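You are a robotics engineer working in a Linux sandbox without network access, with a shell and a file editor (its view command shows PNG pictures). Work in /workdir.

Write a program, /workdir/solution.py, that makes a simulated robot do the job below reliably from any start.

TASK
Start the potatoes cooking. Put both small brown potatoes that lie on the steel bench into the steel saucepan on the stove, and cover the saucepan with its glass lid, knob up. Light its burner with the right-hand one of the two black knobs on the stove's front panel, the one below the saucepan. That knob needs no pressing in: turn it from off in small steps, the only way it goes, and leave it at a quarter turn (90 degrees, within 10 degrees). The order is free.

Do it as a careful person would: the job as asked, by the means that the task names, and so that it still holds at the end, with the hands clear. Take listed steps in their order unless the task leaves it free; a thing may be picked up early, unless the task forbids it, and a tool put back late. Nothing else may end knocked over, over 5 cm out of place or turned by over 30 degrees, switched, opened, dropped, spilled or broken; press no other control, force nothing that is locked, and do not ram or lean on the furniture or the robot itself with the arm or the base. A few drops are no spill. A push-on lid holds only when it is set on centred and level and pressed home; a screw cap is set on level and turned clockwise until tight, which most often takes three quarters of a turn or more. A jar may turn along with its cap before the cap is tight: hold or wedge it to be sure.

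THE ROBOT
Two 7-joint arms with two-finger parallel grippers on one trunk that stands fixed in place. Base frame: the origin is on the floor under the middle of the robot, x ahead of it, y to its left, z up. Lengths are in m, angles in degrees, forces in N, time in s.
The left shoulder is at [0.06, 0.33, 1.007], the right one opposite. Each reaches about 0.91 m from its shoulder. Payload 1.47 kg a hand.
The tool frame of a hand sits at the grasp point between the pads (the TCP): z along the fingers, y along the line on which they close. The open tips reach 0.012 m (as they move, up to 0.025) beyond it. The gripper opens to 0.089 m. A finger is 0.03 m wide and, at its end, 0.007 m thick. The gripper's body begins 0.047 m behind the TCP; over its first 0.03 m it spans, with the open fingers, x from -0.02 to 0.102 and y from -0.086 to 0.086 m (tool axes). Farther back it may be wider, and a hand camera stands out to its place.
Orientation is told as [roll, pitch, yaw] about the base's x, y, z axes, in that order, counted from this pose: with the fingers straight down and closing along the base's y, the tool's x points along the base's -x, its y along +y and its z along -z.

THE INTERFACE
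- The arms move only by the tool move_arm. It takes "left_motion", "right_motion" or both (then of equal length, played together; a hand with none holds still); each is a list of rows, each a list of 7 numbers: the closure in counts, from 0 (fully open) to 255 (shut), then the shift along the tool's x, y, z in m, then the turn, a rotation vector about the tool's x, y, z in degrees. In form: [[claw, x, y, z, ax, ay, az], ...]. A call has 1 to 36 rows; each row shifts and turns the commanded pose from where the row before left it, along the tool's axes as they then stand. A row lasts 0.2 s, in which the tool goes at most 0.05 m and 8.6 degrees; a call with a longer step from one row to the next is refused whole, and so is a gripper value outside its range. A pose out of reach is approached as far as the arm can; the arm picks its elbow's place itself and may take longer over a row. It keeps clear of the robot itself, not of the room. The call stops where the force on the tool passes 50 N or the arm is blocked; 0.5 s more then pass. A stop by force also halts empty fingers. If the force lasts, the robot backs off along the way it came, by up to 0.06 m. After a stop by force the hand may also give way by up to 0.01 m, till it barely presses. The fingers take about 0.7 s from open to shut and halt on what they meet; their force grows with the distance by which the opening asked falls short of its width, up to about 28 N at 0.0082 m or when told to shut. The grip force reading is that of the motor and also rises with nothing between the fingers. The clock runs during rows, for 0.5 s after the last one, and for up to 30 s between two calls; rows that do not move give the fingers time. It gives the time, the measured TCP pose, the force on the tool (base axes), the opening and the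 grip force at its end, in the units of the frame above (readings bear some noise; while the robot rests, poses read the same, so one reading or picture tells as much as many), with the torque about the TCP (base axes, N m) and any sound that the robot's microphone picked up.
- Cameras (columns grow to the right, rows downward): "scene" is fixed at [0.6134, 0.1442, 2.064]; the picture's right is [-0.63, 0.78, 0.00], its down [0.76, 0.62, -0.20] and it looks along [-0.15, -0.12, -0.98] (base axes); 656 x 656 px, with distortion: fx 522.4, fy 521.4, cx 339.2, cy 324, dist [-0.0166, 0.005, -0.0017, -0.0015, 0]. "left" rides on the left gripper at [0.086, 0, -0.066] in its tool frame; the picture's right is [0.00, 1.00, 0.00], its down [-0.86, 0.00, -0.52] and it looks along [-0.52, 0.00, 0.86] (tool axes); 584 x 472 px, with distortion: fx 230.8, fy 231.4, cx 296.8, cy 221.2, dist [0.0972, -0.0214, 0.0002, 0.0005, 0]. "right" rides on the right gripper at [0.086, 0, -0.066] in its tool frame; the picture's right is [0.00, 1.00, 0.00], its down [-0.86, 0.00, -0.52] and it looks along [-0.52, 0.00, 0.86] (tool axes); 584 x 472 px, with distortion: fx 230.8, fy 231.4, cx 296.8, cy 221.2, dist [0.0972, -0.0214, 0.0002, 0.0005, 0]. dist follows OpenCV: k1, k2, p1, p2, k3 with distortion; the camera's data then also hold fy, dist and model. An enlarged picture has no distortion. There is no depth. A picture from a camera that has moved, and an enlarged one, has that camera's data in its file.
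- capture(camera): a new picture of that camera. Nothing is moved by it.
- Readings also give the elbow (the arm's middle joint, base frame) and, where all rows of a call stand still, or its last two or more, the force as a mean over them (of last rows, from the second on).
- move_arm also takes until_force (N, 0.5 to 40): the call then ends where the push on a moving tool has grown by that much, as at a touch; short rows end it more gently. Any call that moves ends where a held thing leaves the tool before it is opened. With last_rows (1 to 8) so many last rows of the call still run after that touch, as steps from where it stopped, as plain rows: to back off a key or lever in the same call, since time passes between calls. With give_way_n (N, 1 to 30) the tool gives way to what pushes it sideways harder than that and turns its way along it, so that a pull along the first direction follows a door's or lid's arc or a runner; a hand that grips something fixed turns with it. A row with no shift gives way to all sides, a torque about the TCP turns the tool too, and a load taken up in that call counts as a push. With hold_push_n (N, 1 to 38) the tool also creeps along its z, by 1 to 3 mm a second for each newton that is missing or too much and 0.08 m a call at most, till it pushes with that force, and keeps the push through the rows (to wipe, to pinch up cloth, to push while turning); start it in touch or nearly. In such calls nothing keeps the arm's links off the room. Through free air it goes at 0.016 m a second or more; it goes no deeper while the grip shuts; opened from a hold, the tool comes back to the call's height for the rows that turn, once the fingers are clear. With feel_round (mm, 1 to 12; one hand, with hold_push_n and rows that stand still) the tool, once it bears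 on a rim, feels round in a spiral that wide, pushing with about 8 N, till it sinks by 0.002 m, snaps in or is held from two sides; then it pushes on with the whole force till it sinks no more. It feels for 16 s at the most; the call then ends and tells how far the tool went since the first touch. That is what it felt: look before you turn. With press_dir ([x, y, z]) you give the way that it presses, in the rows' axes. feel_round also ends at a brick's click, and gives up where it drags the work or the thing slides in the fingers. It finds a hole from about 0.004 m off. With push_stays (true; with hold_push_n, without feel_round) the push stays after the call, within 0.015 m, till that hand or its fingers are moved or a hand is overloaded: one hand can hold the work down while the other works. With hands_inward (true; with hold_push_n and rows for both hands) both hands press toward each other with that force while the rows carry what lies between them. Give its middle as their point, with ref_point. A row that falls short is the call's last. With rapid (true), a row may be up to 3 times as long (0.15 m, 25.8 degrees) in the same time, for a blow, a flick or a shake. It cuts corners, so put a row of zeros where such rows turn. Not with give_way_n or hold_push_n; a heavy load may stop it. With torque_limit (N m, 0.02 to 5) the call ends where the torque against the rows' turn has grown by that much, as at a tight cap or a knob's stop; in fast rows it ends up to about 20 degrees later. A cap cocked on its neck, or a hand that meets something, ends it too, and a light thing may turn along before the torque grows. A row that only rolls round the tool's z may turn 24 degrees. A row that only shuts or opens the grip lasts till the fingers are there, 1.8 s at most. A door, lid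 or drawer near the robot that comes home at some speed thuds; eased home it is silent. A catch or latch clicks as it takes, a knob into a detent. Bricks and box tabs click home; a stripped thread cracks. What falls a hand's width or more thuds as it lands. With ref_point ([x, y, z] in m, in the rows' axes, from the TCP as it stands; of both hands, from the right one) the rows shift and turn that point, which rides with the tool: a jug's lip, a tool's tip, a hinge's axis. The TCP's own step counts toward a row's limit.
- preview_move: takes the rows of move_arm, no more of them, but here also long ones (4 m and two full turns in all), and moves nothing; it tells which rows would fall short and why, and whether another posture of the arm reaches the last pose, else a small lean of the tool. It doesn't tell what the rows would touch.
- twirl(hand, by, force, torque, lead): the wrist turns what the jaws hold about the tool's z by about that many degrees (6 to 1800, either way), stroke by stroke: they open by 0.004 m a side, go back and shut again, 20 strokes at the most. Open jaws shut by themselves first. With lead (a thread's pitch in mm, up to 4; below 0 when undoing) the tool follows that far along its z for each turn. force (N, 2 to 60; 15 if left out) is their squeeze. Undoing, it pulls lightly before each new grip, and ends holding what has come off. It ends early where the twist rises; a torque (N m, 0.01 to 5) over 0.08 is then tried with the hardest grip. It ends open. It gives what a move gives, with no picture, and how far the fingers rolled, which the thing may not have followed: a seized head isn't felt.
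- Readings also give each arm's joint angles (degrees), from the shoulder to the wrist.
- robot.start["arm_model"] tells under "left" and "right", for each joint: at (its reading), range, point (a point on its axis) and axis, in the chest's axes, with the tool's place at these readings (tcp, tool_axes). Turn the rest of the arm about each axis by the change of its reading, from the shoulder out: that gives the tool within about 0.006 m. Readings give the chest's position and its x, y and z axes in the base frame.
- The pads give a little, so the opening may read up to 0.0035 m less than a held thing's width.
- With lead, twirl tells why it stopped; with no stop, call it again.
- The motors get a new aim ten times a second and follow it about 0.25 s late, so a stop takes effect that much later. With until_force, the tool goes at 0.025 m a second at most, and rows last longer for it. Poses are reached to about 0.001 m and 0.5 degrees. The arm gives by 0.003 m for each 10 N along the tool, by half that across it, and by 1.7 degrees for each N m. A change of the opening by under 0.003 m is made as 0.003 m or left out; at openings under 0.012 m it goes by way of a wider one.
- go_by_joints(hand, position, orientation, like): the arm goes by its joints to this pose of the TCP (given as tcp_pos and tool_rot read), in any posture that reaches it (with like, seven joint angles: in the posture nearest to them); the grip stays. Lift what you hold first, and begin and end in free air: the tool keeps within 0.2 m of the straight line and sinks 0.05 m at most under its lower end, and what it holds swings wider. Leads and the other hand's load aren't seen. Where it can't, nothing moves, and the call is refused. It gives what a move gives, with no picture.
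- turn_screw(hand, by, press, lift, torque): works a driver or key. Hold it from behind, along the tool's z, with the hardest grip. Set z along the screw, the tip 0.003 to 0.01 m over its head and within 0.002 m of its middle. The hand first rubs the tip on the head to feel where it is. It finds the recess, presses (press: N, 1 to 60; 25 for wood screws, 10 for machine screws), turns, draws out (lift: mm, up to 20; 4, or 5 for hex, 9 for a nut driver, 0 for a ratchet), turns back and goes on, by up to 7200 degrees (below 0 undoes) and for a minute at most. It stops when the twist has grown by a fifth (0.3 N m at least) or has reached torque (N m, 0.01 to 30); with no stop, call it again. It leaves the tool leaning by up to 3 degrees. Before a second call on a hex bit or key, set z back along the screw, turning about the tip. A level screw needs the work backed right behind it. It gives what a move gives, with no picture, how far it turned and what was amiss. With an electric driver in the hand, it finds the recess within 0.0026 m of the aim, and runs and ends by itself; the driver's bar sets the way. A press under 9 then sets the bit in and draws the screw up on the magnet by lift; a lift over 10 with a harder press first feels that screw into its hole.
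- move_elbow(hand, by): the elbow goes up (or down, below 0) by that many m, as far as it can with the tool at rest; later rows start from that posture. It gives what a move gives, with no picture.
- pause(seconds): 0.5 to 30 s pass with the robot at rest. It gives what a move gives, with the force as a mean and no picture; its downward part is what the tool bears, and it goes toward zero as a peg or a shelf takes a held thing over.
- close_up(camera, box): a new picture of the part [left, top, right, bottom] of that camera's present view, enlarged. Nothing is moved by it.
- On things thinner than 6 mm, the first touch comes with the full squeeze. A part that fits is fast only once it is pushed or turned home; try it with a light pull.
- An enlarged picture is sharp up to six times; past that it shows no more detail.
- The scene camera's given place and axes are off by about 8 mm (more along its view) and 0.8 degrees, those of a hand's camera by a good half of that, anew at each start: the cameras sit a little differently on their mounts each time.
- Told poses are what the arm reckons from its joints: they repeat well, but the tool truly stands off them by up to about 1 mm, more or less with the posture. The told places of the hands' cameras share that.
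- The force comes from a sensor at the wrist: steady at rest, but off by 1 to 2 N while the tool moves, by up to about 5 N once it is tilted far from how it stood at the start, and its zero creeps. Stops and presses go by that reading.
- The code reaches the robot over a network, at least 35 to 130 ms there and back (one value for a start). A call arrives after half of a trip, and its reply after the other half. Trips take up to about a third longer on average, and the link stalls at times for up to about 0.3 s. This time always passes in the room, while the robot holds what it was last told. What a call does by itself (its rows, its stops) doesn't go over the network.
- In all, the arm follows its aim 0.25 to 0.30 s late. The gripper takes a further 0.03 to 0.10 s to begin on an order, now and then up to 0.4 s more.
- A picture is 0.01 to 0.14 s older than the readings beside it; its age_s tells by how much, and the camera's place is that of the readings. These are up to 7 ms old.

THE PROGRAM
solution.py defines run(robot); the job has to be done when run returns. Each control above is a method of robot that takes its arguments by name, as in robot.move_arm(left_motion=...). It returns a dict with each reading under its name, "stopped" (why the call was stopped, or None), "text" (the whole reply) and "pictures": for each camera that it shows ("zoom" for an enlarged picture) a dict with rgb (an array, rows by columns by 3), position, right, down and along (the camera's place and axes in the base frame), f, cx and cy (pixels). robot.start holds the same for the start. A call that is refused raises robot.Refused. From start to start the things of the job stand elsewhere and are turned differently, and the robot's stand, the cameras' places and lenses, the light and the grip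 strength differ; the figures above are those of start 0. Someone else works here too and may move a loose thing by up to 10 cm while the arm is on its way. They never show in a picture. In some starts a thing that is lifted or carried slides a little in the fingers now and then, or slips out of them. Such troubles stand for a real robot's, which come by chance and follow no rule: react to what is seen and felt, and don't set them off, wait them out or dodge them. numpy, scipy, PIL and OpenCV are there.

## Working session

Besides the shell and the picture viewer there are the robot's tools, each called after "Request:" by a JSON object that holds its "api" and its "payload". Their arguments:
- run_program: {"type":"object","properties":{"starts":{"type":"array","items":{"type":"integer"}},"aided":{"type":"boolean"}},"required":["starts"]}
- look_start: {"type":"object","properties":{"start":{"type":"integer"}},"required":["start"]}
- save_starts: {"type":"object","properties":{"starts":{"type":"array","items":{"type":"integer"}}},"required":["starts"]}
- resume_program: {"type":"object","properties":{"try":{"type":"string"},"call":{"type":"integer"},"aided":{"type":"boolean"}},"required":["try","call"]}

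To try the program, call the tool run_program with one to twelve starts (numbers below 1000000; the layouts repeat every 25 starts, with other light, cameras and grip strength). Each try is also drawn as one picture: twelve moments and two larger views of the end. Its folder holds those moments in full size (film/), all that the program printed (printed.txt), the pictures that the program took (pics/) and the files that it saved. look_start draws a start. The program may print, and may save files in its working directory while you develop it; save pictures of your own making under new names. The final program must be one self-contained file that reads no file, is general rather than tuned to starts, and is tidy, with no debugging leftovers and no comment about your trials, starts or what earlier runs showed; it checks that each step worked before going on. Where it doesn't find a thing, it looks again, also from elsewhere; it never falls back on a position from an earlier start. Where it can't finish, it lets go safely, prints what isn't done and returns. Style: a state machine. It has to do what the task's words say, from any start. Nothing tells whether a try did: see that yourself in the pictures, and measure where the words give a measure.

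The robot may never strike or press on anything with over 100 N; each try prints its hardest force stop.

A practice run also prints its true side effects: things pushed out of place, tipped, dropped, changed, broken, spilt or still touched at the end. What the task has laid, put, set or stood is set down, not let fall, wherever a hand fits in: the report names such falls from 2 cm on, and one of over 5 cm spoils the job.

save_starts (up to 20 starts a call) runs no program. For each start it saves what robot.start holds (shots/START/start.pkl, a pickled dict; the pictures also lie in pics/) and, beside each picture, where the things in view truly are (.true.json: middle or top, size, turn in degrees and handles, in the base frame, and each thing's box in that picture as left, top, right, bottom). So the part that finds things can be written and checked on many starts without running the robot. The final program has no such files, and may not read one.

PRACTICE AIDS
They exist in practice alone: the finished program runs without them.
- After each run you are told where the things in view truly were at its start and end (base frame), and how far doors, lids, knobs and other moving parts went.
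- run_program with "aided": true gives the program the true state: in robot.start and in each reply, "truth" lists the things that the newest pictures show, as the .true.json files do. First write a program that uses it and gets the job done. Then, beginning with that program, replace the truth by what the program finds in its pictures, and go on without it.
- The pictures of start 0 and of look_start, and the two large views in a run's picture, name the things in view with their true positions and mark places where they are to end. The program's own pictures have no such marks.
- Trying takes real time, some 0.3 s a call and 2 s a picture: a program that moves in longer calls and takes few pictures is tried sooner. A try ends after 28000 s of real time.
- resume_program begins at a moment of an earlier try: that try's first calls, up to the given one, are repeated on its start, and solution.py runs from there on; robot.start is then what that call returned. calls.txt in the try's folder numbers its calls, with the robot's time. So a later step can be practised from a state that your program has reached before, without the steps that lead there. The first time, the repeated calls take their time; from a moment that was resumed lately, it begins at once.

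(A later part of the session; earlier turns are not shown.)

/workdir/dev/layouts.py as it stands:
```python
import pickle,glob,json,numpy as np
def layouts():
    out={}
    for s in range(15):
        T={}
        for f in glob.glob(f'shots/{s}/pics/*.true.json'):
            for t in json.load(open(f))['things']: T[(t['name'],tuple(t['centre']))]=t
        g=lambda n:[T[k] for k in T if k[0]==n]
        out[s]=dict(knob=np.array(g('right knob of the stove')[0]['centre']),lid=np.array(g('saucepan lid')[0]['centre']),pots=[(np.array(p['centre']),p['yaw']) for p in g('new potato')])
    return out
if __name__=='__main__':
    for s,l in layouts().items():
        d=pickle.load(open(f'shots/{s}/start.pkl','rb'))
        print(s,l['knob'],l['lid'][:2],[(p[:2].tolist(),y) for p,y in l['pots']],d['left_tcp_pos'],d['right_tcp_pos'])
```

View /workdir/runs/020_start63/film.png

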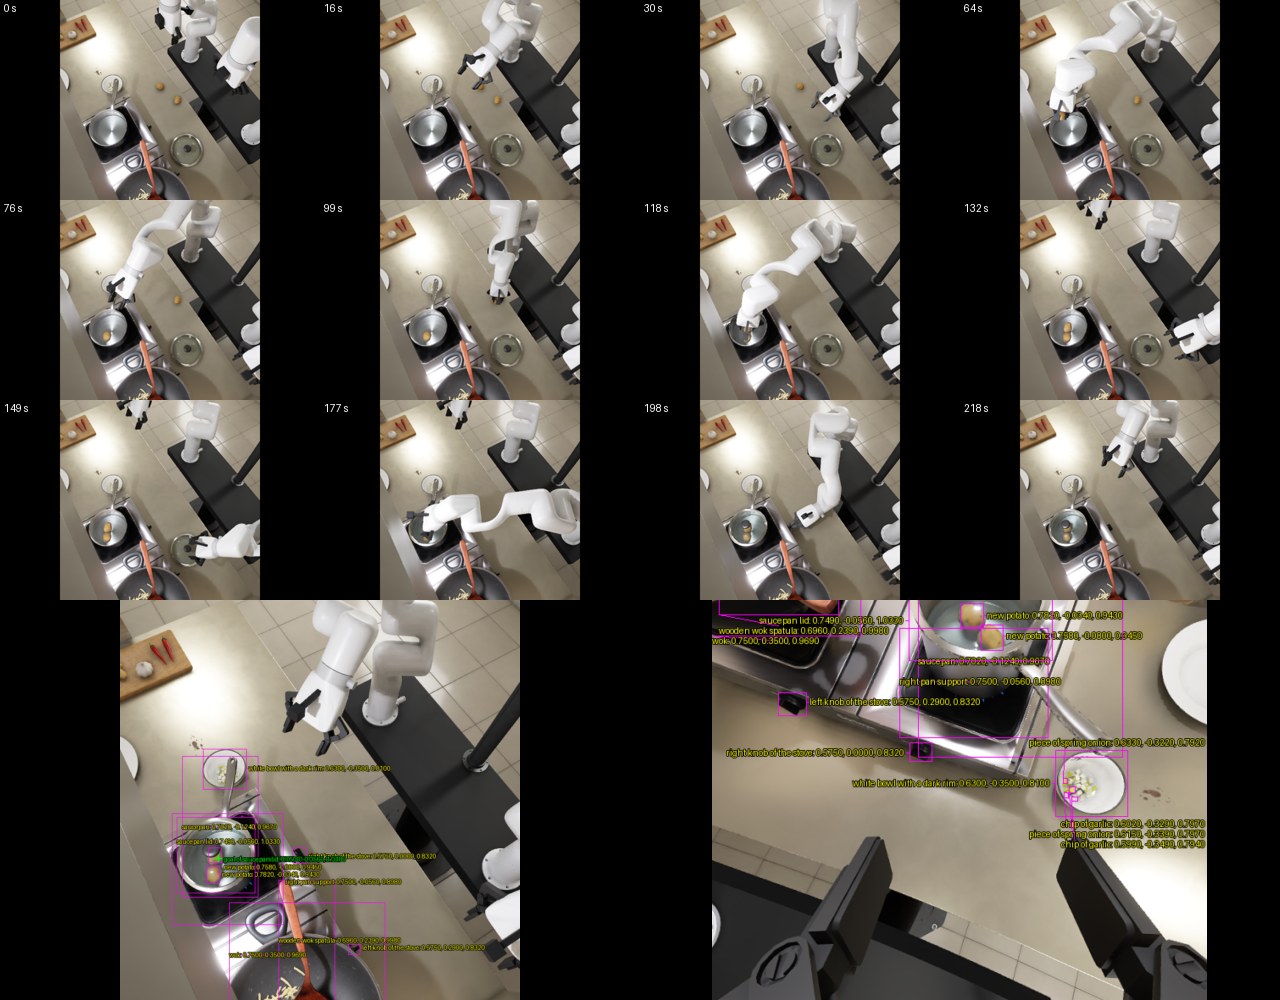

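Request:
{"api": "run_program", "payload": {"starts": [15,16,17,18,19,20,21,22,23,24]}}

```text
start 15: the program ran to its end; ended at 226 s after 110 calls; force stops 0; side effects: none; picture: runs/021_start15/film.png
truly, at the start (base frame, m): new potato middle [0.373, 0.018, 0.796], turned -150.0 degrees; saucepan middle [0.652, -0.124, 0.967], turned -125.0 degrees; new potato middle [0.376, -0.382, 0.796], turned -71.0 degrees; saucepan lid middle [0.429, 0.334, 0.809], turned 68.0 degrees; right knob of the stove middle [0.525, 0.0, 0.832], turned to 0.0 degrees (shut 0.0, open 160.0); wooden wok spatula middle [0.646, 0.239, 0.998], turned -106.0 degrees; sliver of ginger middle [0.662, 0.264, 0.93], turned -64.0 degrees; left knob of the stove middle [0.525, 0.29, 0.832], turned to 0.0 degrees (shut 0.0, open 160.0)
truly, at the end (base frame, m): new potato middle [0.742, -0.054, 0.946], turned -130.0 degrees; saucepan middle [0.652, -0.124, 0.967], turned -125.0 degrees; new potato middle [0.704, -0.029, 0.943], turned -24.0 degrees; saucepan lid middle [0.699, -0.056, 1.033], turned 99.0 degrees; right knob of the stove middle [0.525, 0.0, 0.832], turned to 90.7 degrees (shut 0.0, open 160.0); wooden wok spatula middle [0.646, 0.239, 0.998], turned -106.0 degrees; right pan support middle [0.7, -0.056, 0.898], turned -90.0 degrees; wok middle [0.7, 0.35, 0.969], turned -90.0 degrees; left knob of the stove middle [0.525, 0.29, 0.832], turned to 0.0 degrees (shut 0.0, open 160.0); sliver of ginger middle [0.662, 0.264, 0.93], turned -64.0 degrees; chip of garlic middle [0.552, -0.33, 0.797], turned 166.0 degrees; sliver of ginger middle [0.689, 0.313, 0.923], turned 167.0 degrees; slice of ginger middle [0.702, 0.406, 0.923], turned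 -25.0 degrees; piece of spring onion middle [0.563, -0.33, 0.793], turned 148.0 degrees; piece of spring onion middle [0.573, -0.323, 0.792], turned -64.0 degrees; piece of spring onion middle [0.565, -0.339, 0.797], turned 53.0 degrees
truly, parts that move: right knob of the stove turns from 0 (shut) to 160 (open) degrees: 0 at the start, 0 to 90.8 on the way, 90.7 at the end; left knob of the stove turns from 0 (shut) to 160 (open) degrees: 0 at the start, 0 to 0 on the way, 0 at the end
All done.

start 16: the program ran to its end; ended at 229 s after 103 calls; force stops 0; side effects: none; picture: runs/021_start16/film.png
truly, at the start (base frame, m): new potato middle [0.56, 0.076, 0.796], turned -146.0 degrees; saucepan middle [0.752, -0.124, 0.967], turned -125.0 degrees; new potato middle [0.505, -0.419, 0.796], turned 114.0 degrees; saucepan lid middle [0.422, 0.279, 0.809], turned -94.0 degrees; right knob of the stove middle [0.625, 0.0, 0.832], turned to 0.0 degrees (shut 0.0, open 160.0)
truly, at the end (base frame, m): new potato middle [0.81, -0.08, 0.945], turned -125.0 degrees; saucepan middle [0.752, -0.124, 0.967], turned -125.0 degrees; new potato middle [0.836, -0.036, 0.943], turned -118.0 degrees; saucepan lid middle [0.799, -0.057, 1.034], turned -62.0 degrees; right knob of the stove middle [0.625, 0.0, 0.832], turned to 89.3 degrees (shut 0.0, open 160.0); left knob of the stove middle [0.625, 0.29, 0.832], turned to 0.0 degrees (shut 0.0, open 160.0); wooden wok spatula middle [0.746, 0.239, 0.998], turned -106.0 degrees; right pan support middle [0.8, -0.056, 0.898], turned -90.0 degrees; piece of spring onion middle [0.663, -0.33, 0.793], turned 148.0 degrees; chip of garlic middle [0.649, -0.349, 0.794], turned -61.0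 degrees; piece of spring onion middle [0.665, -0.339, 0.797], turned 53.0 degrees
truly, parts that move: right knob of the stove turns from 0 (shut) to 160 (open) degrees: 0 at the start, 0 to 90 on the way, 89.3 at the end; left knob of the stove turns from 0 (shut) to 160 (open) degrees: 0 at the start, 0 to 0 on the way, 0 at the end
All done.

start 17: the program ran to its end; ended at 229 s after 109 calls; force stops 0; side effects: none; picture: runs/021_start17/film.png
truly, at the start (base frame, m): new potato middle [0.449, -0.06, 0.796], turned 51.0 degrees; saucepan middle [0.702, -0.174, 0.967], turned -125.0 degrees; new potato middle [0.482, -0.348, 0.796], turned 18.0 degrees; saucepan lid middle [0.424, 0.134, 0.809], turned -176.0 degrees; right knob of the stove middle [0.575, -0.05, 0.832], turned to 0.0 degrees (shut 0.0, open 160.0)
truly, at the end (base frame, m): new potato middle [0.788, -0.094, 0.945], turned 77.0 degrees; saucepan middle [0.702, -0.174, 0.967], turned -125.0 degrees; new potato middle [0.745, -0.076, 0.943], turned -15.0 degrees; saucepan lid middle [0.749, -0.105, 1.034], turned -148.0 degrees; right knob of the stove middle [0.575, -0.05, 0.832], turned to 90.7 degrees (shut 0.0, open 160.0); right pan support middle [0.75, -0.106, 0.898], turned -90.0 degrees; wooden wok spatula middle [0.696, 0.189, 0.998], turned -106.0 degrees; left knob of the stove middle [0.575, 0.24, 0.832], turned to 0.0 degrees (shut 0.0, open 160.0); wok middle [0.75, 0.3, 0.969], turned -90.0 degrees; chip of garlic middle [0.602, -0.38, 0.797], turned 166.0 degrees; piece of spring onion middle [0.613, -0.38, 0.793], turned 148.0 degrees; slice of ginger middle [0.752, 0.356, 0.923], turned -25.0 degrees; piece of spring onion middle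 [0.623, -0.373, 0.792], turned -64.0 degrees
truly, parts that move: right knob of the stove turns from 0 (shut) to 160 (open) degrees: 0 at the start, 0 to 91.1 on the way, 90.7 at the end; left knob of the stove turns from 0 (shut) to 160 (open) degrees: 0 at the start, 0 to 0 on the way, 0 at the end
All done.

start 18: the program ran to its end; ended at 215 s after 102 calls; force stops 0; side effects: none; picture: runs/021_start18/film.png
truly, at the start (base frame, m): new potato middle [0.319, -0.046, 0.796], turned -102.0 degrees; saucepan middle [0.702, -0.074, 0.967], turned -125.0 degrees; new potato middle [0.486, -0.196, 0.796], turned -19.0 degrees; saucepan lid middle [0.473, 0.366, 0.809], turned 101.0 degrees; right knob of the stove middle [0.575, 0.05, 0.832], turned to 0.0 degrees (shut 0.0, open 160.0)
truly, at the end (base frame, m): new potato middle [0.752, 0.019, 0.945], turned -175.0 degrees; saucepan middle [0.702, -0.074, 0.967], turned -125.0 degrees; new potato middle [0.795, -0.001, 0.943], turned 43.0 degrees; saucepan lid middle [0.749, -0.005, 1.034], turned 105.0 degrees; right knob of the stove middle [0.575, 0.05, 0.832], turned to 89.3 degrees (shut 0.0, open 160.0); wooden wok spatula middle [0.696, 0.289, 0.998], turned -106.0 degrees; left knob of the stove middle [0.575, 0.34, 0.832], turned to 0.0 degrees (shut 0.0, open 160.0); chip of garlic middle [0.602, -0.279, 0.797], turned 166.0 degrees; piece of spring onion middle [0.613, -0.28, 0.793], turned 148.0 degrees; piece of spring onion middle [0.615, -0.289, 0.797], turned 53.0 degrees; chip of garlic middle [0.599, -0.299, 0.794], turned -61.0 degrees; white bowl with a dark rim middle [0.63, -0.3, 0.81], turned -90.0 degrees; piece of spring onion middle [0.623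, -0.273, 0.792], turned -64.0 degrees; piece of spring onion middle [0.633, -0.272, 0.792], turned 40.0 degrees; piece of spring onion middle [0.615, -0.306, 0.796], turned -26.0 degrees; chip of garlic middle [0.607, -0.302, 0.79], turned -94.0 degrees
truly, parts that move: right knob of the stove turns from 0 (shut) to 160 (open) degrees: 0 at the start, 0 to 89.9 on the way, 89.3 at the end; left knob of the stove turns from 0 (shut) to 160 (open) degrees: 0 at the start, 0 to 0 on the way, 0 at the end
All done.

start 19: the program ran to its end; ended at 215 s after 105 calls; force stops 0; side effects: none; picture: runs/021_start19/film.png
truly, at the start (base frame, m): new potato middle [0.342, -0.015, 0.796], turned -24.0 degrees; saucepan middle [0.652, -0.074, 0.967], turned -125.0 degrees; new potato middle [0.433, -0.164, 0.796], turned 19.0 degrees; saucepan lid middle [0.32, 0.458, 0.809], turned -64.0 degrees; right knob of the stove middle [0.525, 0.05, 0.832], turned to 0.0 degrees (shut 0.0, open 160.0)
truly, at the end (base frame, m): new potato middle [0.698, 0.016, 0.945], turned -68.0 degrees; saucepan middle [0.652, -0.074, 0.967], turned -125.0 degrees; new potato middle [0.742, 0.002, 0.943], turned 46.0 degrees; saucepan lid middle [0.7, -0.007, 1.033], turned -47.0 degrees; right knob of the stove middle [0.525, 0.05, 0.832], turned to 89.4 degrees (shut 0.0, open 160.0); wooden wok spatula middle [0.646, 0.289, 0.998], turned -106.0 degrees; left knob of the stove middle [0.525, 0.34, 0.832], turned to 0.0 degrees (shut 0.0, open 160.0); wok middle [0.7, 0.4, 0.969], turned -90.0 degrees; sliver of ginger middle [0.662, 0.314, 0.93], turned -64.0 degrees; chip of garlic middle [0.552, -0.28, 0.797], turned 166.0 degrees; right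 pan support middle [0.7, -0.006, 0.898], turned -90.0 degrees; piece of spring onion middle [0.563, -0.28, 0.793], turned 148.0 degrees; white bowl with a dark rim middle [0.58, -0.3, 0.81], turned -90.0 degrees; piece of spring onion middle [0.565, -0.289, 0.797], turned 53.0 degrees; piece of spring onion middle [0.573, -0.273, 0.792], turned -64.0 degrees; chip of garlic middle [0.549, -0.299, 0.794], turned -61.0 degrees
truly, parts that move: right knob of the stove turns from 0 (shut) to 160 (open) degrees: 0 at the start, 0 to 89.7 on the way, 89.4 at the end; left knob of the stove turns from 0 (shut) to 160 (open) degrees: 0 at the start, 0 to 0 on the way, 0 at the end
All done.

start 20: the program ran to its end; ended at 218 s after 105 calls; force stops 0; side effects: none; picture: runs/021_start20/film.png
truly, at the start (base frame, m): new potato middle [0.418, -0.099, 0.796], turned 175.0 degrees; saucepan middle [0.752, -0.174, 0.967], turned -125.0 degrees; new potato middle [0.459, -0.334, 0.796], turned 10.0 degrees; saucepan lid middle [0.447, 0.054, 0.809], turned -78.0 degrees; right knob of the stove middle [0.625, -0.05, 0.832], turned to 0.0 degrees (shut 0.0, open 160.0)
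truly, at the end (base frame, m): new potato middle [0.797, -0.092, 0.945], turned -172.0 degrees; saucepan middle [0.752, -0.174, 0.967], turned -125.0 degrees; new potato middle [0.841, -0.081, 0.943], turned 94.0 degrees; saucepan lid middle [0.801, -0.107, 1.034], turned -94.0 degrees; right knob of the stove middle [0.625, -0.05, 0.832], turned to 89.5 degrees (shut 0.0, open 160.0); right pan support middle [0.8, -0.106, 0.898], turned -90.0 degrees; left knob of the stove middle [0.625, 0.24, 0.832], turned to 0.0 degrees (shut 0.0, open 160.0)
truly, parts that move: right knob of the stove turns from 0 (shut) to 160 (open) degrees: 0 at the start, 0 to 89.9 on the way, 89.5 at the end; left knob of the stove turns from 0 (shut) to 160 (open) degrees: 0 at the start, 0 to 0 on the way, 0 at the end; top drawer slides from 0 (shut) to 475 (open) mm: 0 at the start, 0 to 0 on the way, 0 at the end; right pan cupboard door turns from 0 (shut) to 108 (open) degrees: 0 at the start, 0 to 0 on the way, 0 at the end
All done.

start 21: the program ran to its end; ended at 216 s after 102 calls; force stops 0; side effects: none; picture: runs/021_start21/film.png
truly, at the start (base frame, m): new potato middle [0.268, -0.141, 0.796], turned 178.0 degrees; saucepan middle [0.652, -0.174, 0.967], turned -125.0 degrees; new potato middle [0.414, -0.339, 0.796], turned 20.0 degrees; saucepan lid middle [0.383, 0.275, 0.809], turned 0.0 degrees; right knob of the stove middle [0.525, -0.05, 0.832], turned to 0.0 degrees (shut 0.0, open 160.0)
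truly, at the end (base frame, m): new potato middle [0.704, -0.092, 0.945], turned 172.0 degrees; saucepan middle [0.652, -0.174, 0.967], turned -125.0 degrees; new potato middle [0.757, -0.102, 0.943], turned -35.0 degrees; saucepan lid middle [0.701, -0.107, 1.033], turned 43.0 degrees; right knob of the stove middle [0.525, -0.05, 0.832], turned to 89.5 degrees (shut 0.0, open 160.0); right pan support middle [0.7, -0.106, 0.898], turned -90.0 degrees; wooden wok spatula middle [0.646, 0.189, 0.998], turned -106.0 degrees; wok middle [0.7, 0.3, 0.969], turned -90.0 degrees; left knob of the stove middle [0.525, 0.24, 0.832], turned to 0.0 degrees (shut 0.0, open 160.0); slice of ginger middle [0.702, 0.356, 0.923], turned -25.0 degrees; chip of garlic middle [0.552, -0.379, 0.797], turned 166.0 degrees; sliver of ginger middle [0.694, 0.239, 0.926], turned -46.0 degrees; piece of spring onion middle [0.563, -0.38, 0.793], turned 148.0 degrees; sliver of ginger middle [0.701, 0.249, 0.925], turned -112.0 degrees; piece of spring onion middle [0.573, -0.373, 0.792], turned -64.0 degrees; sliver of ginger middle [0.701, 0.245, 0.926], turned -179.0 degrees
truly, parts that move: right knob of the stove turns from 0 (shut) to 160 (open) degrees: 0 at the start, 0 to 89.7 on the way, 89.5 at the end; left knob of the stove turns from 0 (shut) to 160 (open) degrees: 0 at the start, 0 to 0 on the way, 0 at the end
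All done.

start 22: the program ran to its end; ended at 338 s after 136 calls; force stops 0; side effects: none; picture: runs/021_start22/film.png
truly, at the start (base frame, m): new potato middle [0.523, -0.135, 0.796], turned -103.0 degrees; saucepan middle [0.752, -0.124, 0.967], turned -125.0 degrees; new potato middle [0.443, -0.295, 0.796], turned 177.0 degrees; saucepan lid middle [0.442, 0.285, 0.809], turned 13.0 degrees; right knob of the stove middle [0.625, 0.0, 0.832], turned to 0.0 degrees (shut 0.0, open 160.0)
truly, at the end (base frame, m): new potato middle [0.801, -0.036, 0.945], turned -174.0 degrees; saucepan middle [0.752, -0.124, 0.967], turned -125.0 degrees; new potato middle [0.852, -0.046, 0.943], turned -158.0 degrees; saucepan lid middle [0.8, -0.055, 1.033], turned 46.0 degrees; right knob of the stove middle [0.625, 0.0, 0.832], turned to 89.5 degrees (shut 0.0, open 160.0); left knob of the stove middle [0.625, 0.29, 0.832], turned to 0.0 degrees (shut 0.0, open 160.0); right pan support middle [0.8, -0.056, 0.898], turned -90.0 degrees; wooden wok spatula middle [0.746, 0.239, 0.998], turned -106.0 degrees; piece of spring onion middle [0.663, -0.33, 0.793], turned 148.0 degrees; chip of garlic middle [0.649, -0.349, 0.794], turned -61.0 degrees; piece of spring onion middle [0.665, -0.339, 0.797], turned 53.0 degrees; piece of spring onion middle [0.673, -0.323, 0.792], turned -64.0 degrees
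truly, parts that move: right knob of the stove turns from 0 (shut) to 160 (open) degrees: 0 at the start, 0 to 89.8 on the way, 89.5 at the end; left knob of the stove turns from 0 (shut) to 160 (open) degrees: 0 at the start, 0 to 0 on the way, 0 at the end
carry_potato: no way leads the potato into the pan
carry_potato: no way leads the potato into the pan
All done.

start 23: the program ran to its end; ended at 219 s after 106 calls; force stops 0; side effects: none; picture: runs/021_start23/film.png
truly, at the start (base frame, m): new potato middle [0.463, -0.271, 0.796], turned 160.0 degrees; saucepan middle [0.702, -0.074, 0.967], turned -125.0 degrees; new potato middle [0.373, -0.245, 0.796], turned -48.0 degrees; saucepan lid middle [0.479, 0.362, 0.809], turned 66.0 degrees; right knob of the stove middle [0.575, 0.05, 0.832], turned to 0.0 degrees (shut 0.0, open 160.0)
truly, at the end (base frame, m): new potato middle [0.766, -0.016, 0.945], turned -118.0 degrees; saucepan middle [0.702, -0.074, 0.967], turned -125.0 degrees; new potato middle [0.775, 0.036, 0.943], turned 88.0 degrees; saucepan lid middle [0.749, -0.005, 1.034], turned 70.0 degrees; right knob of the stove middle [0.575, 0.05, 0.832], turned to 89.3 degrees (shut 0.0, open 160.0); wooden wok spatula middle [0.696, 0.289, 0.998], turned -106.0 degrees; left knob of the stove middle [0.575, 0.34, 0.832], turned to 0.0 degrees (shut 0.0, open 160.0); chip of garlic middle [0.602, -0.28, 0.797], turned 166.0 degrees; piece of spring onion middle [0.613, -0.28, 0.793], turned 148.0 degrees; piece of spring onion middle [0.615, -0.289, 0.797], turned 53.0 degrees; chip of garlic middle [0.599, -0.299, 0.794], turned -61.0 degrees; white bowl with a dark rim middle [0.63, -0.3, 0.81], turned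 -90.0 degrees; piece of spring onion middle [0.623, -0.273, 0.792], turned -64.0 degrees; piece of spring onion middle [0.632, -0.272, 0.792], turned 40.0 degrees; piece of spring onion middle [0.615, -0.306, 0.796], turned -26.0 degrees; chip of garlic middle [0.607, -0.303, 0.79], turned -94.0 degrees
truly, parts that move: right knob of the stove turns from 0 (shut) to 160 (open) degrees: 0 at the start, 0 to 90 on the way, 89.3 at the end; left knob of the stove turns from 0 (shut) to 160 (open) degrees: 0 at the start, 0 to 0 on the way, 0 at the end; top drawer slides from 0 (shut) to 475 (open) mm: 0 at the start, 0 to 0 on the way, 0 at the end
All done.

start 24: the program ran to its end; ended at 221 s after 105 calls; force stops 0; side effects: none; picture: runs/021_start24/film.png
truly, at the start (base frame, m): new potato middle [0.336, -0.152, 0.796], turned 45.0 degrees; saucepan middle [0.702, -0.074, 0.967], turned -125.0 degrees; new potato middle [0.376, -0.306, 0.796], turned 125.0 degrees; saucepan lid middle [0.465, 0.407, 0.809], turned -86.0 degrees; right knob of the stove middle [0.575, 0.05, 0.832], turned to 0.0 degrees (shut 0.0, open 160.0)
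truly, at the end (base frame, m): new potato middle [0.747, 0.014, 0.946], turned 1.0 degrees; saucepan middle [0.702, -0.074, 0.967], turned -125.0 degrees; new potato middle [0.792, -0.012, 0.943], turned 156.0 degrees; saucepan lid middle [0.749, -0.005, 1.034], turned -86.0 degrees; right knob of the stove middle [0.575, 0.05, 0.832], turned to 89.4 degrees (shut 0.0, open 160.0); wooden wok spatula middle [0.696, 0.289, 0.998], turned -106.0 degrees; left knob of the stove middle [0.575, 0.34, 0.832], turned to 0.0 degrees (shut 0.0, open 160.0); chip of garlic middle [0.602, -0.28, 0.797], turned 166.0 degrees; piece of spring onion middle [0.613, -0.28, 0.793], turned 148.0 degrees; piece of spring onion middle [0.615, -0.289, 0.797], turned 53.0 degrees; chip of garlic middle [0.599, -0.299, 0.794], turned -61.0 degrees; white bowl with a dark rim middle [0.63, -0.3, 0.81], turned -90.0 degrees; piece of spring onion middle [0.623, -0.273, 0.792], turned -64.0 degrees; piece of spring onion middle [0.632, -0.272, 0.792], turned 40.0 degrees; piece of spring onion middle [0.615, -0.306, 0.796], turned -26.0 degrees; chip of garlic middle [0.607, -0.303, 0.79], turned -94.0 degrees
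truly, parts that move: right knob of the stove turns from 0 (shut) to 160 (open) degrees: 0 at the start, 0 to 89.9 on the way, 89.4 at the end; left knob of the stove turns from 0 (shut) to 160 (open) degrees: 0 at the start, 0 to 0 on the way, 0 at the end
All done.
```

View /workdir/runs/021_start22/film.png

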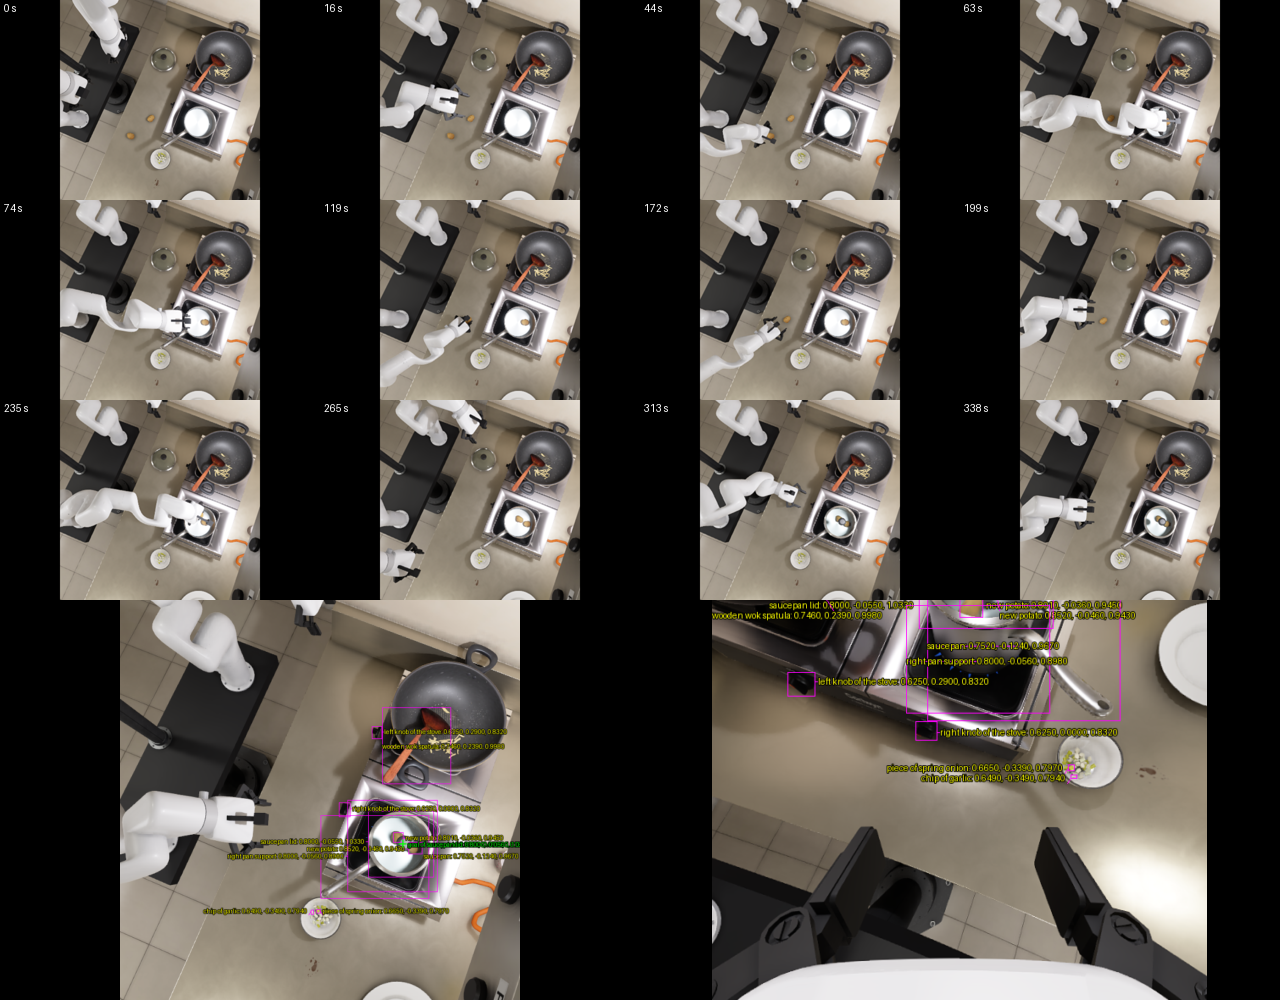

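```bash
cd /workdir && ls runs/021_start22 runs/021_start22/pics | head -80 && cut -c1-200 runs/021_start22/calls.txt | head -110; cat dev/wrap.py
```

```text
runs/021_start22:
calls.txt
film
film.png
pics
printed.txt
solution.py

runs/021_start22/pics:
000_left.json
000_left.png
000_right.json
000_right.png
000_scene.json
000_scene.png
002_left.json
002_left.png
006_right.json
006_right.png
009_right.json
009_right.png
011_right.json
011_right.png
014_right.json
014_right.png
018_right.json
018_right.png
019_zoom.json
019_zoom.png
020_zoom.json
020_zoom.png
022_right.json
022_right.png
025_right.json
025_right.png
028_right.json
028_right.png
034_right.json
034_right.png
042_right.json
042_right.png
043_zoom.json
043_zoom.png
045_right.json
045_right.png
048_right.json
048_right.png
051_right.json
051_right.png
063_right.json
063_right.png
064_zoom.json
064_zoom.png
066_right.json
066_right.png
069_right.json
069_right.png
072_right.json
072_right.png
082_right.json
082_right.png
083_zoom.json
083_zoom.png
087_right.json
087_right.png
090_right.json
090_right.png
093_right.json
093_right.png
098_right.json
098_right.png
104_right.json
104_right.png
105_zoom.json
105_zoom.png
110_left.json
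110_left.png
112_left.json
112_left.png
116_left.json
1 4.1 s go_by_joints
2 4.2 s capture
3 9.5 s move_arm
4 13.6 s go_by_joints
5 13.7 s capture
6 15.6 s move_arm
7 15.6 s capture
8 18.6 s move_arm
9 18.7 s capture
10 22.8 s move_arm
11 22.9 s capture
12 26.4 s move_arm
13 29.1 s move_arm
14 29.2 s capture
15 29.3 s close_up
16 29.4 s close_up
17 32.2 s move_arm
18 32.2 s capture
19 44.1 s move_arm
20 44.2 s capture
21 45.0 s move_arm
22 48.0 s move_arm
23 48.0 s capture
24 49.8 s move_arm
25 51.3 s move_arm
26 62.7 s move_arm
27 62.8 s capture
28 67.7 s move_arm
29 68.6 s move_arm
30 72.0 s move_arm
31 74.4 s move_arm
32 76.4 s move_arm
33 76.4 s capture
34 76.6 s close_up
35 79.2 s move_arm
36 79.3 s capture
37 111.9 s move_arm
38 111.9 s capture
39 112.7 s move_arm
40 115.7 s move_arm
41 115.8 s capture
42 117.7 s move_arm
43 119.3 s move_arm
44 126.7 s move_arm
45 128.8 s move_arm
46 129.8 s move_arm
47 131.6 s move_arm
48 135.1 s move_arm
49 136.1 s move_arm
50 136.2 s capture
51 136.3 s close_up
52 138.9 s move_arm
53 138.9 s capture
54 171.5 s move_arm
55 171.6 s capture
56 172.4 s move_arm
57 175.4 s move_arm
58 175.5 s capture
59 177.6 s move_arm
60 180.0 s move_arm
61 186.8 s move_arm
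62 188.8 s move_arm
63 189.8 s move_arm
64 191.6 s move_arm
65 195.2 s move_arm
66 196.2 s move_arm
67 196.3 s capture
68 196.4 s close_up
69 199.3 s move_arm
70 200.6 s go_by_joints
71 200.6 s capture
72 213.8 s move_arm
73 213.8 s capture
74 214.7 s move_arm
75 218.4 s move_arm
76 218.5 s capture
77 219.7 s move_arm
78 221.3 s move_arm
79 234.6 s move_arm
80 234.7 s capture
81 239.3 s move_arm
82 240.3 s move_arm
83 243.3 s move_arm
84 245.3 s move_arm
85 246.5 s move_arm
86 246.5 s capture
87 246.7 s close_up
88 249.3 s move_arm
89 251.9 s move_arm
90 253.2 s go_by_joints
91 253.3 s capture
92 260.6 s move_arm
93 260.7 s capture
94 265.2 s move_arm
95 270.1 s move_arm
96 270.2 s capture
97 272.0 s move_arm
98 275.0 s move_arm
99 275.0 s capture
100 277.4 s move_arm
101 279.1 s move_arm
102 280.9 s move_arm
103 289.4 s move_arm
104 290.4 s move_arm
105 290.4 s capture
106 296.4 s move_arm
107 297.6 s move_arm
108 299.1 s move_arm
109 299.2 s capture
110 305.1 s move_arm

# ---- dev wrapper
import pickle as _pk
np.set_printoptions(precision=4, suppress=True, linewidth=200)
_inner=run
class _Spy:
    def __init__(s,r):
        s._r=r; s.start=r.start; s.Refused=r.Refused; s.log=[('start',{},r.start)]; s.txt=[]
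    def __getattr__(s,n):
        f=getattr(s._r,n)
        def g(**kw):
            import sys
            fr=sys._getframe(1); names=[]
            while fr: names.append(fr.f_code.co_name); fr=fr.f_back
            st=names[names.index('run')-1]
            s.txt+=['      # '+x for x in globals().get('NOTES',[])]; globals().get('NOTES',[]).clear()
            rep=f(**kw); s.log.append((n,kw,rep))
            if n in('move_arm','go_by_joints'):
                h=kw.get('hand') or ('left' if 'left_motion' in kw else 'right')
                s.txt.append(f"[{len(s.log)-1}] {st} {n[:2]} {h[0]} t{rep['time_s']} p{rep[h+'_tcp_pos']} r{rep[h+'_tool_rot']} q{np.round(rep[h+'_joint angles']).astype(int).tolist()} F{rep[h+'_force']} T{rep[h+'_torque']} w{rep[h+'_grip_width']} ".replace(', ',' ')+(('STOP '+rep['stopped']) if rep['stopped'] else '')+' '.join(l for l in rep['text'].split('\n') if 'sound' in l.lower() or 'heard' in l.lower()))
            else: s.txt.append(f"[{len(s.log)-1}] {st} {n}")
            return rep
        return g
def run(robot):
    spy=_Spy(robot)
    try: _inner(spy)
    finally: _pk.dump(spy.log,open('log.pkl','wb')); open('trace.txt','w').write('\n'.join(spy.txt)+'\n')

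NOTES=[]
def _noted(name,fmt):
    f=globals()[name]
    def g(*a,**k):
        r=f(*a,**k); NOTES.append(fmt(r,*a)); return r
    globals()[name]=g
_noted('fit_pan',lambda r,*a:f'pan {r[0]} {r[1]:.2f}')
_noted('spot_lid',lambda r,*a:f'lid {r[0]} {r[1]:.2f}')
_noted('fit_lid',lambda r,*a:f'lid fit {r[0].place} d{r[0].place-a[1]} {np.degrees(r[0].axes[:2,2])} {r[1]:.2f}')
_noted('spot_potatoes',lambda r,*a:'seen '+' '.join(f'{p.place[:2]} {p.heading:.0f} {p.contrast:.2f};' for p in r))
_noted('mark_angle',lambda r,*a:f'angle {r}')
_noted('spot_handle',lambda r,*a:f'handle {heading_of(r):.0f}')
_noted('spot_bowl',lambda r,*a:f'bowl {r}')
```

```bash
cd /workdir && cat build.sh && cat dev/lib.py && cat dev/t_mc.py && cat dev/ed.py && sh build.sh && wc -l solution.py
```

```text
cd /workdir; cat src/*.py > solution.py; [ "$1" = final ] || cat dev/wrap.py >> solution.py; python3 -m py_compile solution.py
import glob as _g
for f in sorted(_g.glob('src/[a-e]_*.py')): exec(open(f).read())
import pickle,glob,json,time,sys
np.set_printoptions(precision=1, suppress=True, linewidth=220)
def pose_of(rep,h): return Pose(np.array(rep[h+'_tcp_pos']),turn('xyz',*rep[h+'_tool_rot'])@FINGERS_DOWN)
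def load(run):
    """views per hand in order: (kind, View, pose, truth, index)"""
    log=pickle.load(open(run+'/log.pkl','rb')); out={'left':[],'right':[],'scene':[]}
    for h in('left','right'):
        last=log[0][2]; S=[(View(last['pictures'][h]),pose_of(last,h))]; raw=[('start',last['pictures'][h],pose_of(last,h),last.get('truth'),0)]
        for i,(n,kw,rep) in enumerate(log[1:],1):
            if h+'_tcp_pos' in rep: last=rep
            if kw.get('camera')==h:
                pic=rep['pictures'][h if n=='capture' else 'zoom']
                if n=='capture' and len(S)<4 and last[h+'_grip_width']>0.0878: S.append((View(pic),pose_of(last,h)))
                raw.append((n,pic,pose_of(last,h),rep.get('truth'),i))
        sh=camera_shift(*zip(*S)); out[h+'_shift']=sh
        out[h]=[(n,View(p,sh),ps,t,i) for n,p,ps,t,i in raw]
    out['log']=log
    return out
def true_of(truth,name): return [np.array(t['centre']) for t in truth or [] if t['name']==name]
exec(open('dev/t_plan.py').read().split("if __name__")[0])
import warnings; warnings.simplefilter('error')
seed=int(sys.argv[1]); rng=np.random.default_rng(seed)
for n in range(int(sys.argv[2])):
    K=np.array([rng.choice([.525,.575,.625]),rng.choice([-.05,0,.05]),.832])
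    lid=K+[rng.uniform(-.22,-.085),rng.uniform(0.02,.52),0]
    pots=[]
    while len(pots)<2:
        p=at_height(K+[rng.uniform(-.285,-.02),rng.uniform(-.53,.18),0],.796)
        if apart(p,lid)>.12 and apart(p,K+[.055,-.35,0])>.085 and all(apart(p,q)>.055 for q,_ in pots): pots.append((p,rng.uniform(0,180)))
    k=kitchen_for(K,lid,pots); R=home('right',k); out=f'{seed}.{n} K{K[:2]} lid{(lid-K)[:2]}'
    for _ in range(2):
        pot=max(k.potatoes,key=lambda potato: min(k.room(potato.place,[id(potato)]),0.07)); t0=time.time()
        try: g=plan_potato(R,pot,[]); r=desc(g.pose)+(' SHALLOW' if g.shallow else '')
        except Trouble: r='FAILPOT'
        out+=f' | {(pot.place-K)[:2]} {pot.heading:.0f} {r} {time.time()-t0:.0f}s'; k.remove(pot)
    L=home('left',k); t0=time.time()
    try: g=plan_lid(L,[]); r=desc(g.pose)
    except Trouble: r='FAILLID'
    print(out,'|',r,f'{time.time()-t0:.0f}s',flush=True)
def sub(f,a,b):
    s=open(f).read(); assert s.count(a)==1,(f,a,s.count(a)); open(f,'w').write(s.replace(a,b))
def cut(f,a,b,new):
    s=open(f).read(); i=s.index(a); j=s.index(b,i); open(f,'w').write(s[:i]+new+s[j:])
A,V,M,H,P,J=['src/'+x+'.py' for x in('a_head','b_vision','c_model','d_hand','e_plans','f_job')]
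1497 solution.py
```

Request:
{"api": "run_program", "payload": {"starts": [22], "aided": true}}

```text
start 22: the program ran to its end; ended at 236 s after 105 calls; force stops 0; side effects: none; picture: runs/022_start22/film.png
truly, at the start (base frame, m): new potato middle [0.523, -0.135, 0.796], turned -103.0 degrees; saucepan middle [0.752, -0.124, 0.967], turned -125.0 degrees; new potato middle [0.443, -0.295, 0.796], turned 177.0 degrees; saucepan lid middle [0.442, 0.285, 0.809], turned 13.0 degrees; right knob of the stove middle [0.625, 0.0, 0.832], turned to 0.0 degrees (shut 0.0, open 160.0)
truly, at the end (base frame, m): new potato middle [0.819, -0.027, 0.945], turned -66.0 degrees; saucepan middle [0.752, -0.124, 0.967], turned -125.0 degrees; new potato middle [0.847, -0.071, 0.943], turned 144.0 degrees; saucepan lid middle [0.8, -0.057, 1.033], turned 46.0 degrees; right knob of the stove middle [0.625, 0.0, 0.832], turned to 89.4 degrees (shut 0.0, open 160.0); left knob of the stove middle [0.625, 0.29, 0.832], turned to 0.0 degrees (shut 0.0, open 160.0); right pan support middle [0.8, -0.056, 0.898], turned -90.0 degrees; wooden wok spatula middle [0.746, 0.239, 0.998], turned -106.0 degrees; piece of spring onion middle [0.663, -0.33, 0.793], turned 148.0 degrees; chip of garlic middle [0.649, -0.349, 0.794], turned -61.0 degrees; piece of spring onion middle [0.665, -0.339, 0.797], turned 53.0 degrees; piece of spring onion middle [0.673, -0.323, 0.792], turned -64.0 degrees
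truly, parts that move: right knob of the stove turns from 0 (shut) to 160 (open) degrees: 0 at the start, 0 to 90 on the way, 89.4 at the end; left knob of the stove turns from 0 (shut) to 160 (open) degrees: 0 at the start, 0 to 0 on the way, 0 at the end
All done.
```

```bash
cd /workdir && cat dev/t_plan.py && cut -c1-260 runs/022_start22/trace.txt | sed -n 30,90p; python3 - <<'E'
from PIL import Image
ims=[Image.open(f'/workdir/runs/021_start22/pics/{n}.png').convert('RGB').resize((440,356)) for n in ('043_zoom','048_right','051_right','064_zoom','072_right','093_right')]
W=Image.new('RGB',(1320,712))
for i,m in enumerate(ims): W.paste(m,((i%3)*440,(i//3)*356))
W.save('/workdir/v/s22.png')
E
```

```text
exec(open('dev/lib.py').read()); sys.path.insert(0,'dev')
from layouts import layouts
np.set_printoptions(precision=3, suppress=True, linewidth=220)
d=pickle.load(open('shots/3/start.pkl','rb'))
class Rb: start=d
def kitchen_for(K,lid,pots):
    k=Kitchen([np.array([0.06,s*0.33,1.007]) for s in(1,-1)])
    k.knob=Pose(K+[-0.016,0,0],np.eye(3)); k.pan=at_height(K+[0.175,-0.056,0],PAN_RIM); k.handle=level(-125); k.bowl=at_height(K+[0.055,-0.35,0],BOWL_RIM)
    k.lid=at_height(lid,BENCH+LID_HEAD); k.potatoes=[Potato(p,y,1) for p,y in pots]
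    return k
H={h:Hand(Rb,h,None) for h in('left','right')}
def home(h,k):
    x=H[h]; x.kitchen=k; q=x.chain.reach(np.radians(x.posture),x.home)
    x.reading={h+'_tcp_pos':x.home.place,h+'_tool_rot':Rotation.from_matrix(x.home.axes@FINGERS_DOWN).as_euler('xyz',degrees=True),h+'_joint angles':np.degrees(q),h+'_grip_width':OPEN}
    return x
def desc(p):
    z=p.axes[:,2]; return f"h{heading_of(np.cross(-p.axes[:,1],UP)):.0f} t{np.degrees(np.arccos(np.clip(-z[2],-1,1))):.0f}"
if __name__=='__main__':
  for s,l in layouts().items():
    if len(sys.argv)>1 and str(s) not in sys.argv: continue
    k=kitchen_for(l['knob'],l['lid'],l['pots']); R=home('right',k); out=f"{s:2d} K{l['knob'][:2]}"
    for pot in list(k.potatoes):
        t0=time.time()
        try: g=plan_potato(R,pot,[])
        except Trouble: out+=' FAIL'; continue
        out+=f" | {desc(g.pose)} tw{(heading_of(np.cross(-g.pose.axes[:,1],UP))-pot.heading+90)%180-90:.0f} o{g.opening:.3f} held{((pot.place-g.pose.place)@g.pose.axes*1000).round()} room{k.room(g.pose.place+hand_points(g.opening,0.04)@g.pose.axes.T,[id(pot)]).min()*1000:.0f} {time.time()-t0:.1f}s"
    print(out)
[22] take_potato mo r t48.4 p[0.4435 -0.294 0.8107] r[0.1 15.2 178.2] q[71 -11 -72 156 -42 16 40] F[-0.3 -0.2 0.1] T[0.01 -0.05 -0.01] w0.0889 
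[23] take_potato capture
      # seen [ 0.4438 -0.2944] 171 0.62;
[24] take_potato mo r t50.2 p[0.4435 -0.294 0.8109] r[0.1 15.2 178.2] q[71 -11 -72 156 -42 16 40] F[0.1 -0.4 0.1] T[0.05 0.0 0.0] w0.0396 
[25] take_potato mo r t51.7 p[0.4338 -0.2933 0.8476] r[0.1 15.2 178.2] q[61 -25 -61 156 -49 30 44] F[0.0 -0.2 -0.2] T[0.01 0.0 -0.02] w0.0396 
[26] carry_potato mo r t63.0 p[0.7909 -0.0314 1.0629] r[-18.6 29.0 145.5] q[38 51 -30 44 12 58 51] F[-0.4 -0.2 0.4] T[0.0 -0.03 -0.03] w0.0396 
[27] release_potato capture
      # pan [ 0.777 -0.057  1.012] 0.16
      # pan [ 0.8005 -0.056   1.012 ] 0.36
[28] release_potato mo r t68.3 p[0.8321 -0.0586 0.9634] r[-18.6 28.9 145.5] q[33 59 -28 45 13 47 48] F[-0.2 0.2 0.0] T[-0.03 -0.04 -0.05] w0.0396 
[29] release_potato mo r t70.0 p[0.8321 -0.0586 0.9629] r[-18.6 28.9 145.5] q[33 59 -28 45 13 47 48] F[-0.1 0.2 0.3] T[-0.04 -0.02 -0.06] w0.0493 
[30] release_potato mo r t73.6 p[0.7907 -0.0312 1.0635] r[-18.6 29.0 145.5] q[38 50 -29 44 10 58 51] F[-0.6 -0.3 0.4] T[0.02 -0.06 -0.03] w0.0493 
[31] count_potatoes mo r t76.0 p[0.7095 -0.0964 1.123] r[0.4 50.2 -159.9] q[39 12 -20 102 10 17 -7] F[-0.8 -0.3 0.0] T[0.01 -0.16 -0.06] w0.0493 
[32] count_potatoes mo r t77.2 p[0.7097 -0.096 1.1222] r[0.3 50.2 -159.9] q[39 12 -20 102 10 17 -7] F[-0.4 0.0 0.3] T[0.0 -0.09 -0.05] w0.0889 
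[33] count_potatoes capture
      # pan [ 0.801 -0.056  1.012] 0.62
[34] count_potatoes close_up
      # seen [ 0.8457 -0.0563] 135 0.58;
[35] find_potato mo r t80.1 p[0.4489 -0.1509 1.1401] r[0.4 40.3 -159.7] q[39 -39 -10 139 -19 41 19] F[-0.8 0.0 0.4] T[-0.01 -0.13 -0.06] w0.0889 
[36] find_potato go r t81.2 p[0.4505 -0.1498 1.1402] r[0.3 40.3 -159.7] q[58 -42 -24 137 -35 46 31] F[-0.7 0.0 0.3] T[-0.01 -0.12 -0.06] w0.0889 
[37] find_potato capture
      # lid [0.4465 0.2855 0.8315] 0.85
      # seen 
      # seen [ 0.5242 -0.1351] 61 0.55;
[38] approach_potato mo r t95.4 p[0.5249 -0.1357 0.8667] r[0.1 -0.1 -118.6] q[76 24 -58 117 25 53 -56] F[0.2 0.0 0.3] T[-0.01 0.01 0.01] w0.0889 
[39] approach_potato capture
      # seen [ 0.5232 -0.1345] 62 0.53;
[40] take_potato mo r t96.2 p[0.5232 -0.1348 0.8668] r[0.2 0.1 -118.7] q[77 23 -58 117 25 52 -56] F[-0.2 0.0 0.1] T[-0.01 -0.03 0.01] w0.0889 
[41] take_potato mo r t99.4 p[0.5236 -0.135 0.8067] r[0.2 0.1 -118.7] q[72 30 -52 119 33 46 -61] F[-0.2 0.1 0.1] T[-0.02 -0.04 0.0] w0.0889 
[42] take_potato capture
      # seen [ 0.5224 -0.1365] 60 0.65;
[43] take_potato mo r t101.2 p[0.5235 -0.135 0.8068] r[0.2 0.1 -118.7] q[72 30 -52 119 33 46 -61] F[-0.1 0.2 0.5] T[-0.05 -0.01 0.0] w0.0403 
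[44] take_potato mo r t102.8 p[0.523 -0.135 0.8455] r[0.2 0.1 -118.7] q[75 25 -55 118 27 50 -58] F[-0.5 0.0 0.1] T[0.0 -0.08 -0.01] w0.0403 
[45] carry_potato mo r t112.8 p[0.8084 -0.0795 1.0672] r[29.0 18.7 -79.7] q[26 51 -29 41 42 64 -92] F[-0.8 0.2 0.0] T[-0.02 -0.19 -0.08] w0.0403 
[46] release_potato capture
      # pan [ 0.7995 -0.0555  1.012 ] 0.38
[47] release_potato mo r t118.0 p[0.8148 -0.0364 0.9801] r[29.3 18.7 -79.6] q[32 56 -30 48 46 53 -94] F[-0.6 0.6 -0.4] T[-0.04 -0.16 -0.08] w0.0403 STOP stopped in row 22 (right hand): the force on the tool changed by as much as was asked; the commanded pose n
[48] release_potato mo r t121.0 p[0.8093 -0.0796 1.0656] r[28.8 18.5 -79.7] q[26 52 -30 40 43 64 -92] F[-0.4 0.3 -1.0] T[0.01 -0.16 -0.07] w0.0403 
[49] release_potato mo r t126.0 p[0.8134 -0.0351 0.9648] r[28.8 18.6 -79.7] q[31 56 -27 50 43 50 -94] F[-0.4 0.1 0.0] T[0.0 -0.12 -0.05] w0.0403 
[50] release_potato mo r t127.0 p[0.8135 -0.0351 0.9658] r[28.8 18.5 -79.7] q[31 56 -27 50 43 51 -94] F[0.0 -0.2 0.1] T[0.04 -0.07 0.0] w0.05 
[51] release_potato mo r t130.5 p[0.8088 -0.0793 1.0653] r[28.8 18.5 -79.7] q[26 52 -30 40 43 64 -92] F[-0.2 0.1 -0.1] T[0.01 -0.13 -0.05] w0.05 
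[52] count_potatoes mo r t133.4 p[0.7109 -0.0968 1.1214] r[-0.1 50.0 -160.1] q[70 19 -56 100 38 22 -26] F[-0.5 -0.2 0.5] T[0.0 -0.06 -0.02] w0.05 
[53] count_potatoes mo r t134.6 p[0.7111 -0.0967 1.1216] r[-0.2 50.1 -160.1] q[70 19 -56 100 38 22 -26] F[-0.8 -0.2 0.1] T[0.02 -0.14 -0.04] w0.0889 
[54] count_potatoes capture
      # pan [ 0.8005 -0.056   1.012 ] 0.60
[55] count_potatoes close_up
      # seen [ 0.8556 -0.0693] 127 0.62; [ 0.826 -0.023] 99 0.56;
[56] find_lid mo r t137.8 p[0.4499 -0.1495 1.1398] r[0.0 40.2 -160.2] q[155 50 -144 136 44 51 -27] F[-0.2 0.1 -0.1] T[0.0 -0.1 -0.05] w0.0889 
[57] find_lid go r t142.3 p[0.4495 -0.1503 1.1403] r[0.1 40.2 -160.1] q[57 -42 -23 137 -35 46 31] F[-0.4 0.2 0.5] T[-0.03 -0.08 -0.07] w0.0889 
[58] find_lid mo r t145.0 p[0.3998 -0.4197 1.1699] r[-0.2 24.9 -180.0] q[43 -56 -32 125 -34 81 16] F[-0.4 -0.4 0.3] T[0.03 -0.05 -0.01] w0.0889 
[59] find_lid go l t146.3 p[0.4203 0.27 1.1503] r[0.0 34.8 170.1] q[9 -48 0 140 1 54 -1] F[0.0 -0.1 0.4] T[0.03 0.0 -0.01] w0.0889 
[60] find_lid capture
      # lid [0.4465 0.2835 0.8315] 1.17
[61] sight_pan mo l t155.4 p[0.7124 -0.0095 1.1226] r[0.0 49.8 152.6] q[17 20 12 89 -10 21 6] F[0.3 -0.2 0.2] T[0.04 -0.01 -0.02] w0.0889 
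[62] sight_pan capture
      # pan [ 0.8017 -0.058   1.012 ] 0.54
[63] sight_pan mo l t161.1 p[0.4197 0.2702 1.1504] r[0.1 35.0 169.9] q[9 -48 0 140 0 53 -1] F[0.2 -0.4 0.4] T[0.05 0.02 0.0] w0.0889 
[64] approach_lid mo l t166.2 p[0.4306 0.312 0.8911] r[0.3 44.9 120.2] q[51 -44 -72 160 5 26 -82] F[0.1 0.0 0.1] T[0.03 -0.02 -0.01] w0.0889 
[65] approach_lid capture
      # lid [0.4435 0.282  0.8315] 1.27
[66] take_lid mo l t167.3 p[0.4275 0.3109 0.8922] r[0.2 44.9 120.3] q[50 -45 -71 160 5 26 -82] F[-0.1 -0.4 0.4] T[0.09 -0.03 0.02] w0.0889 
```

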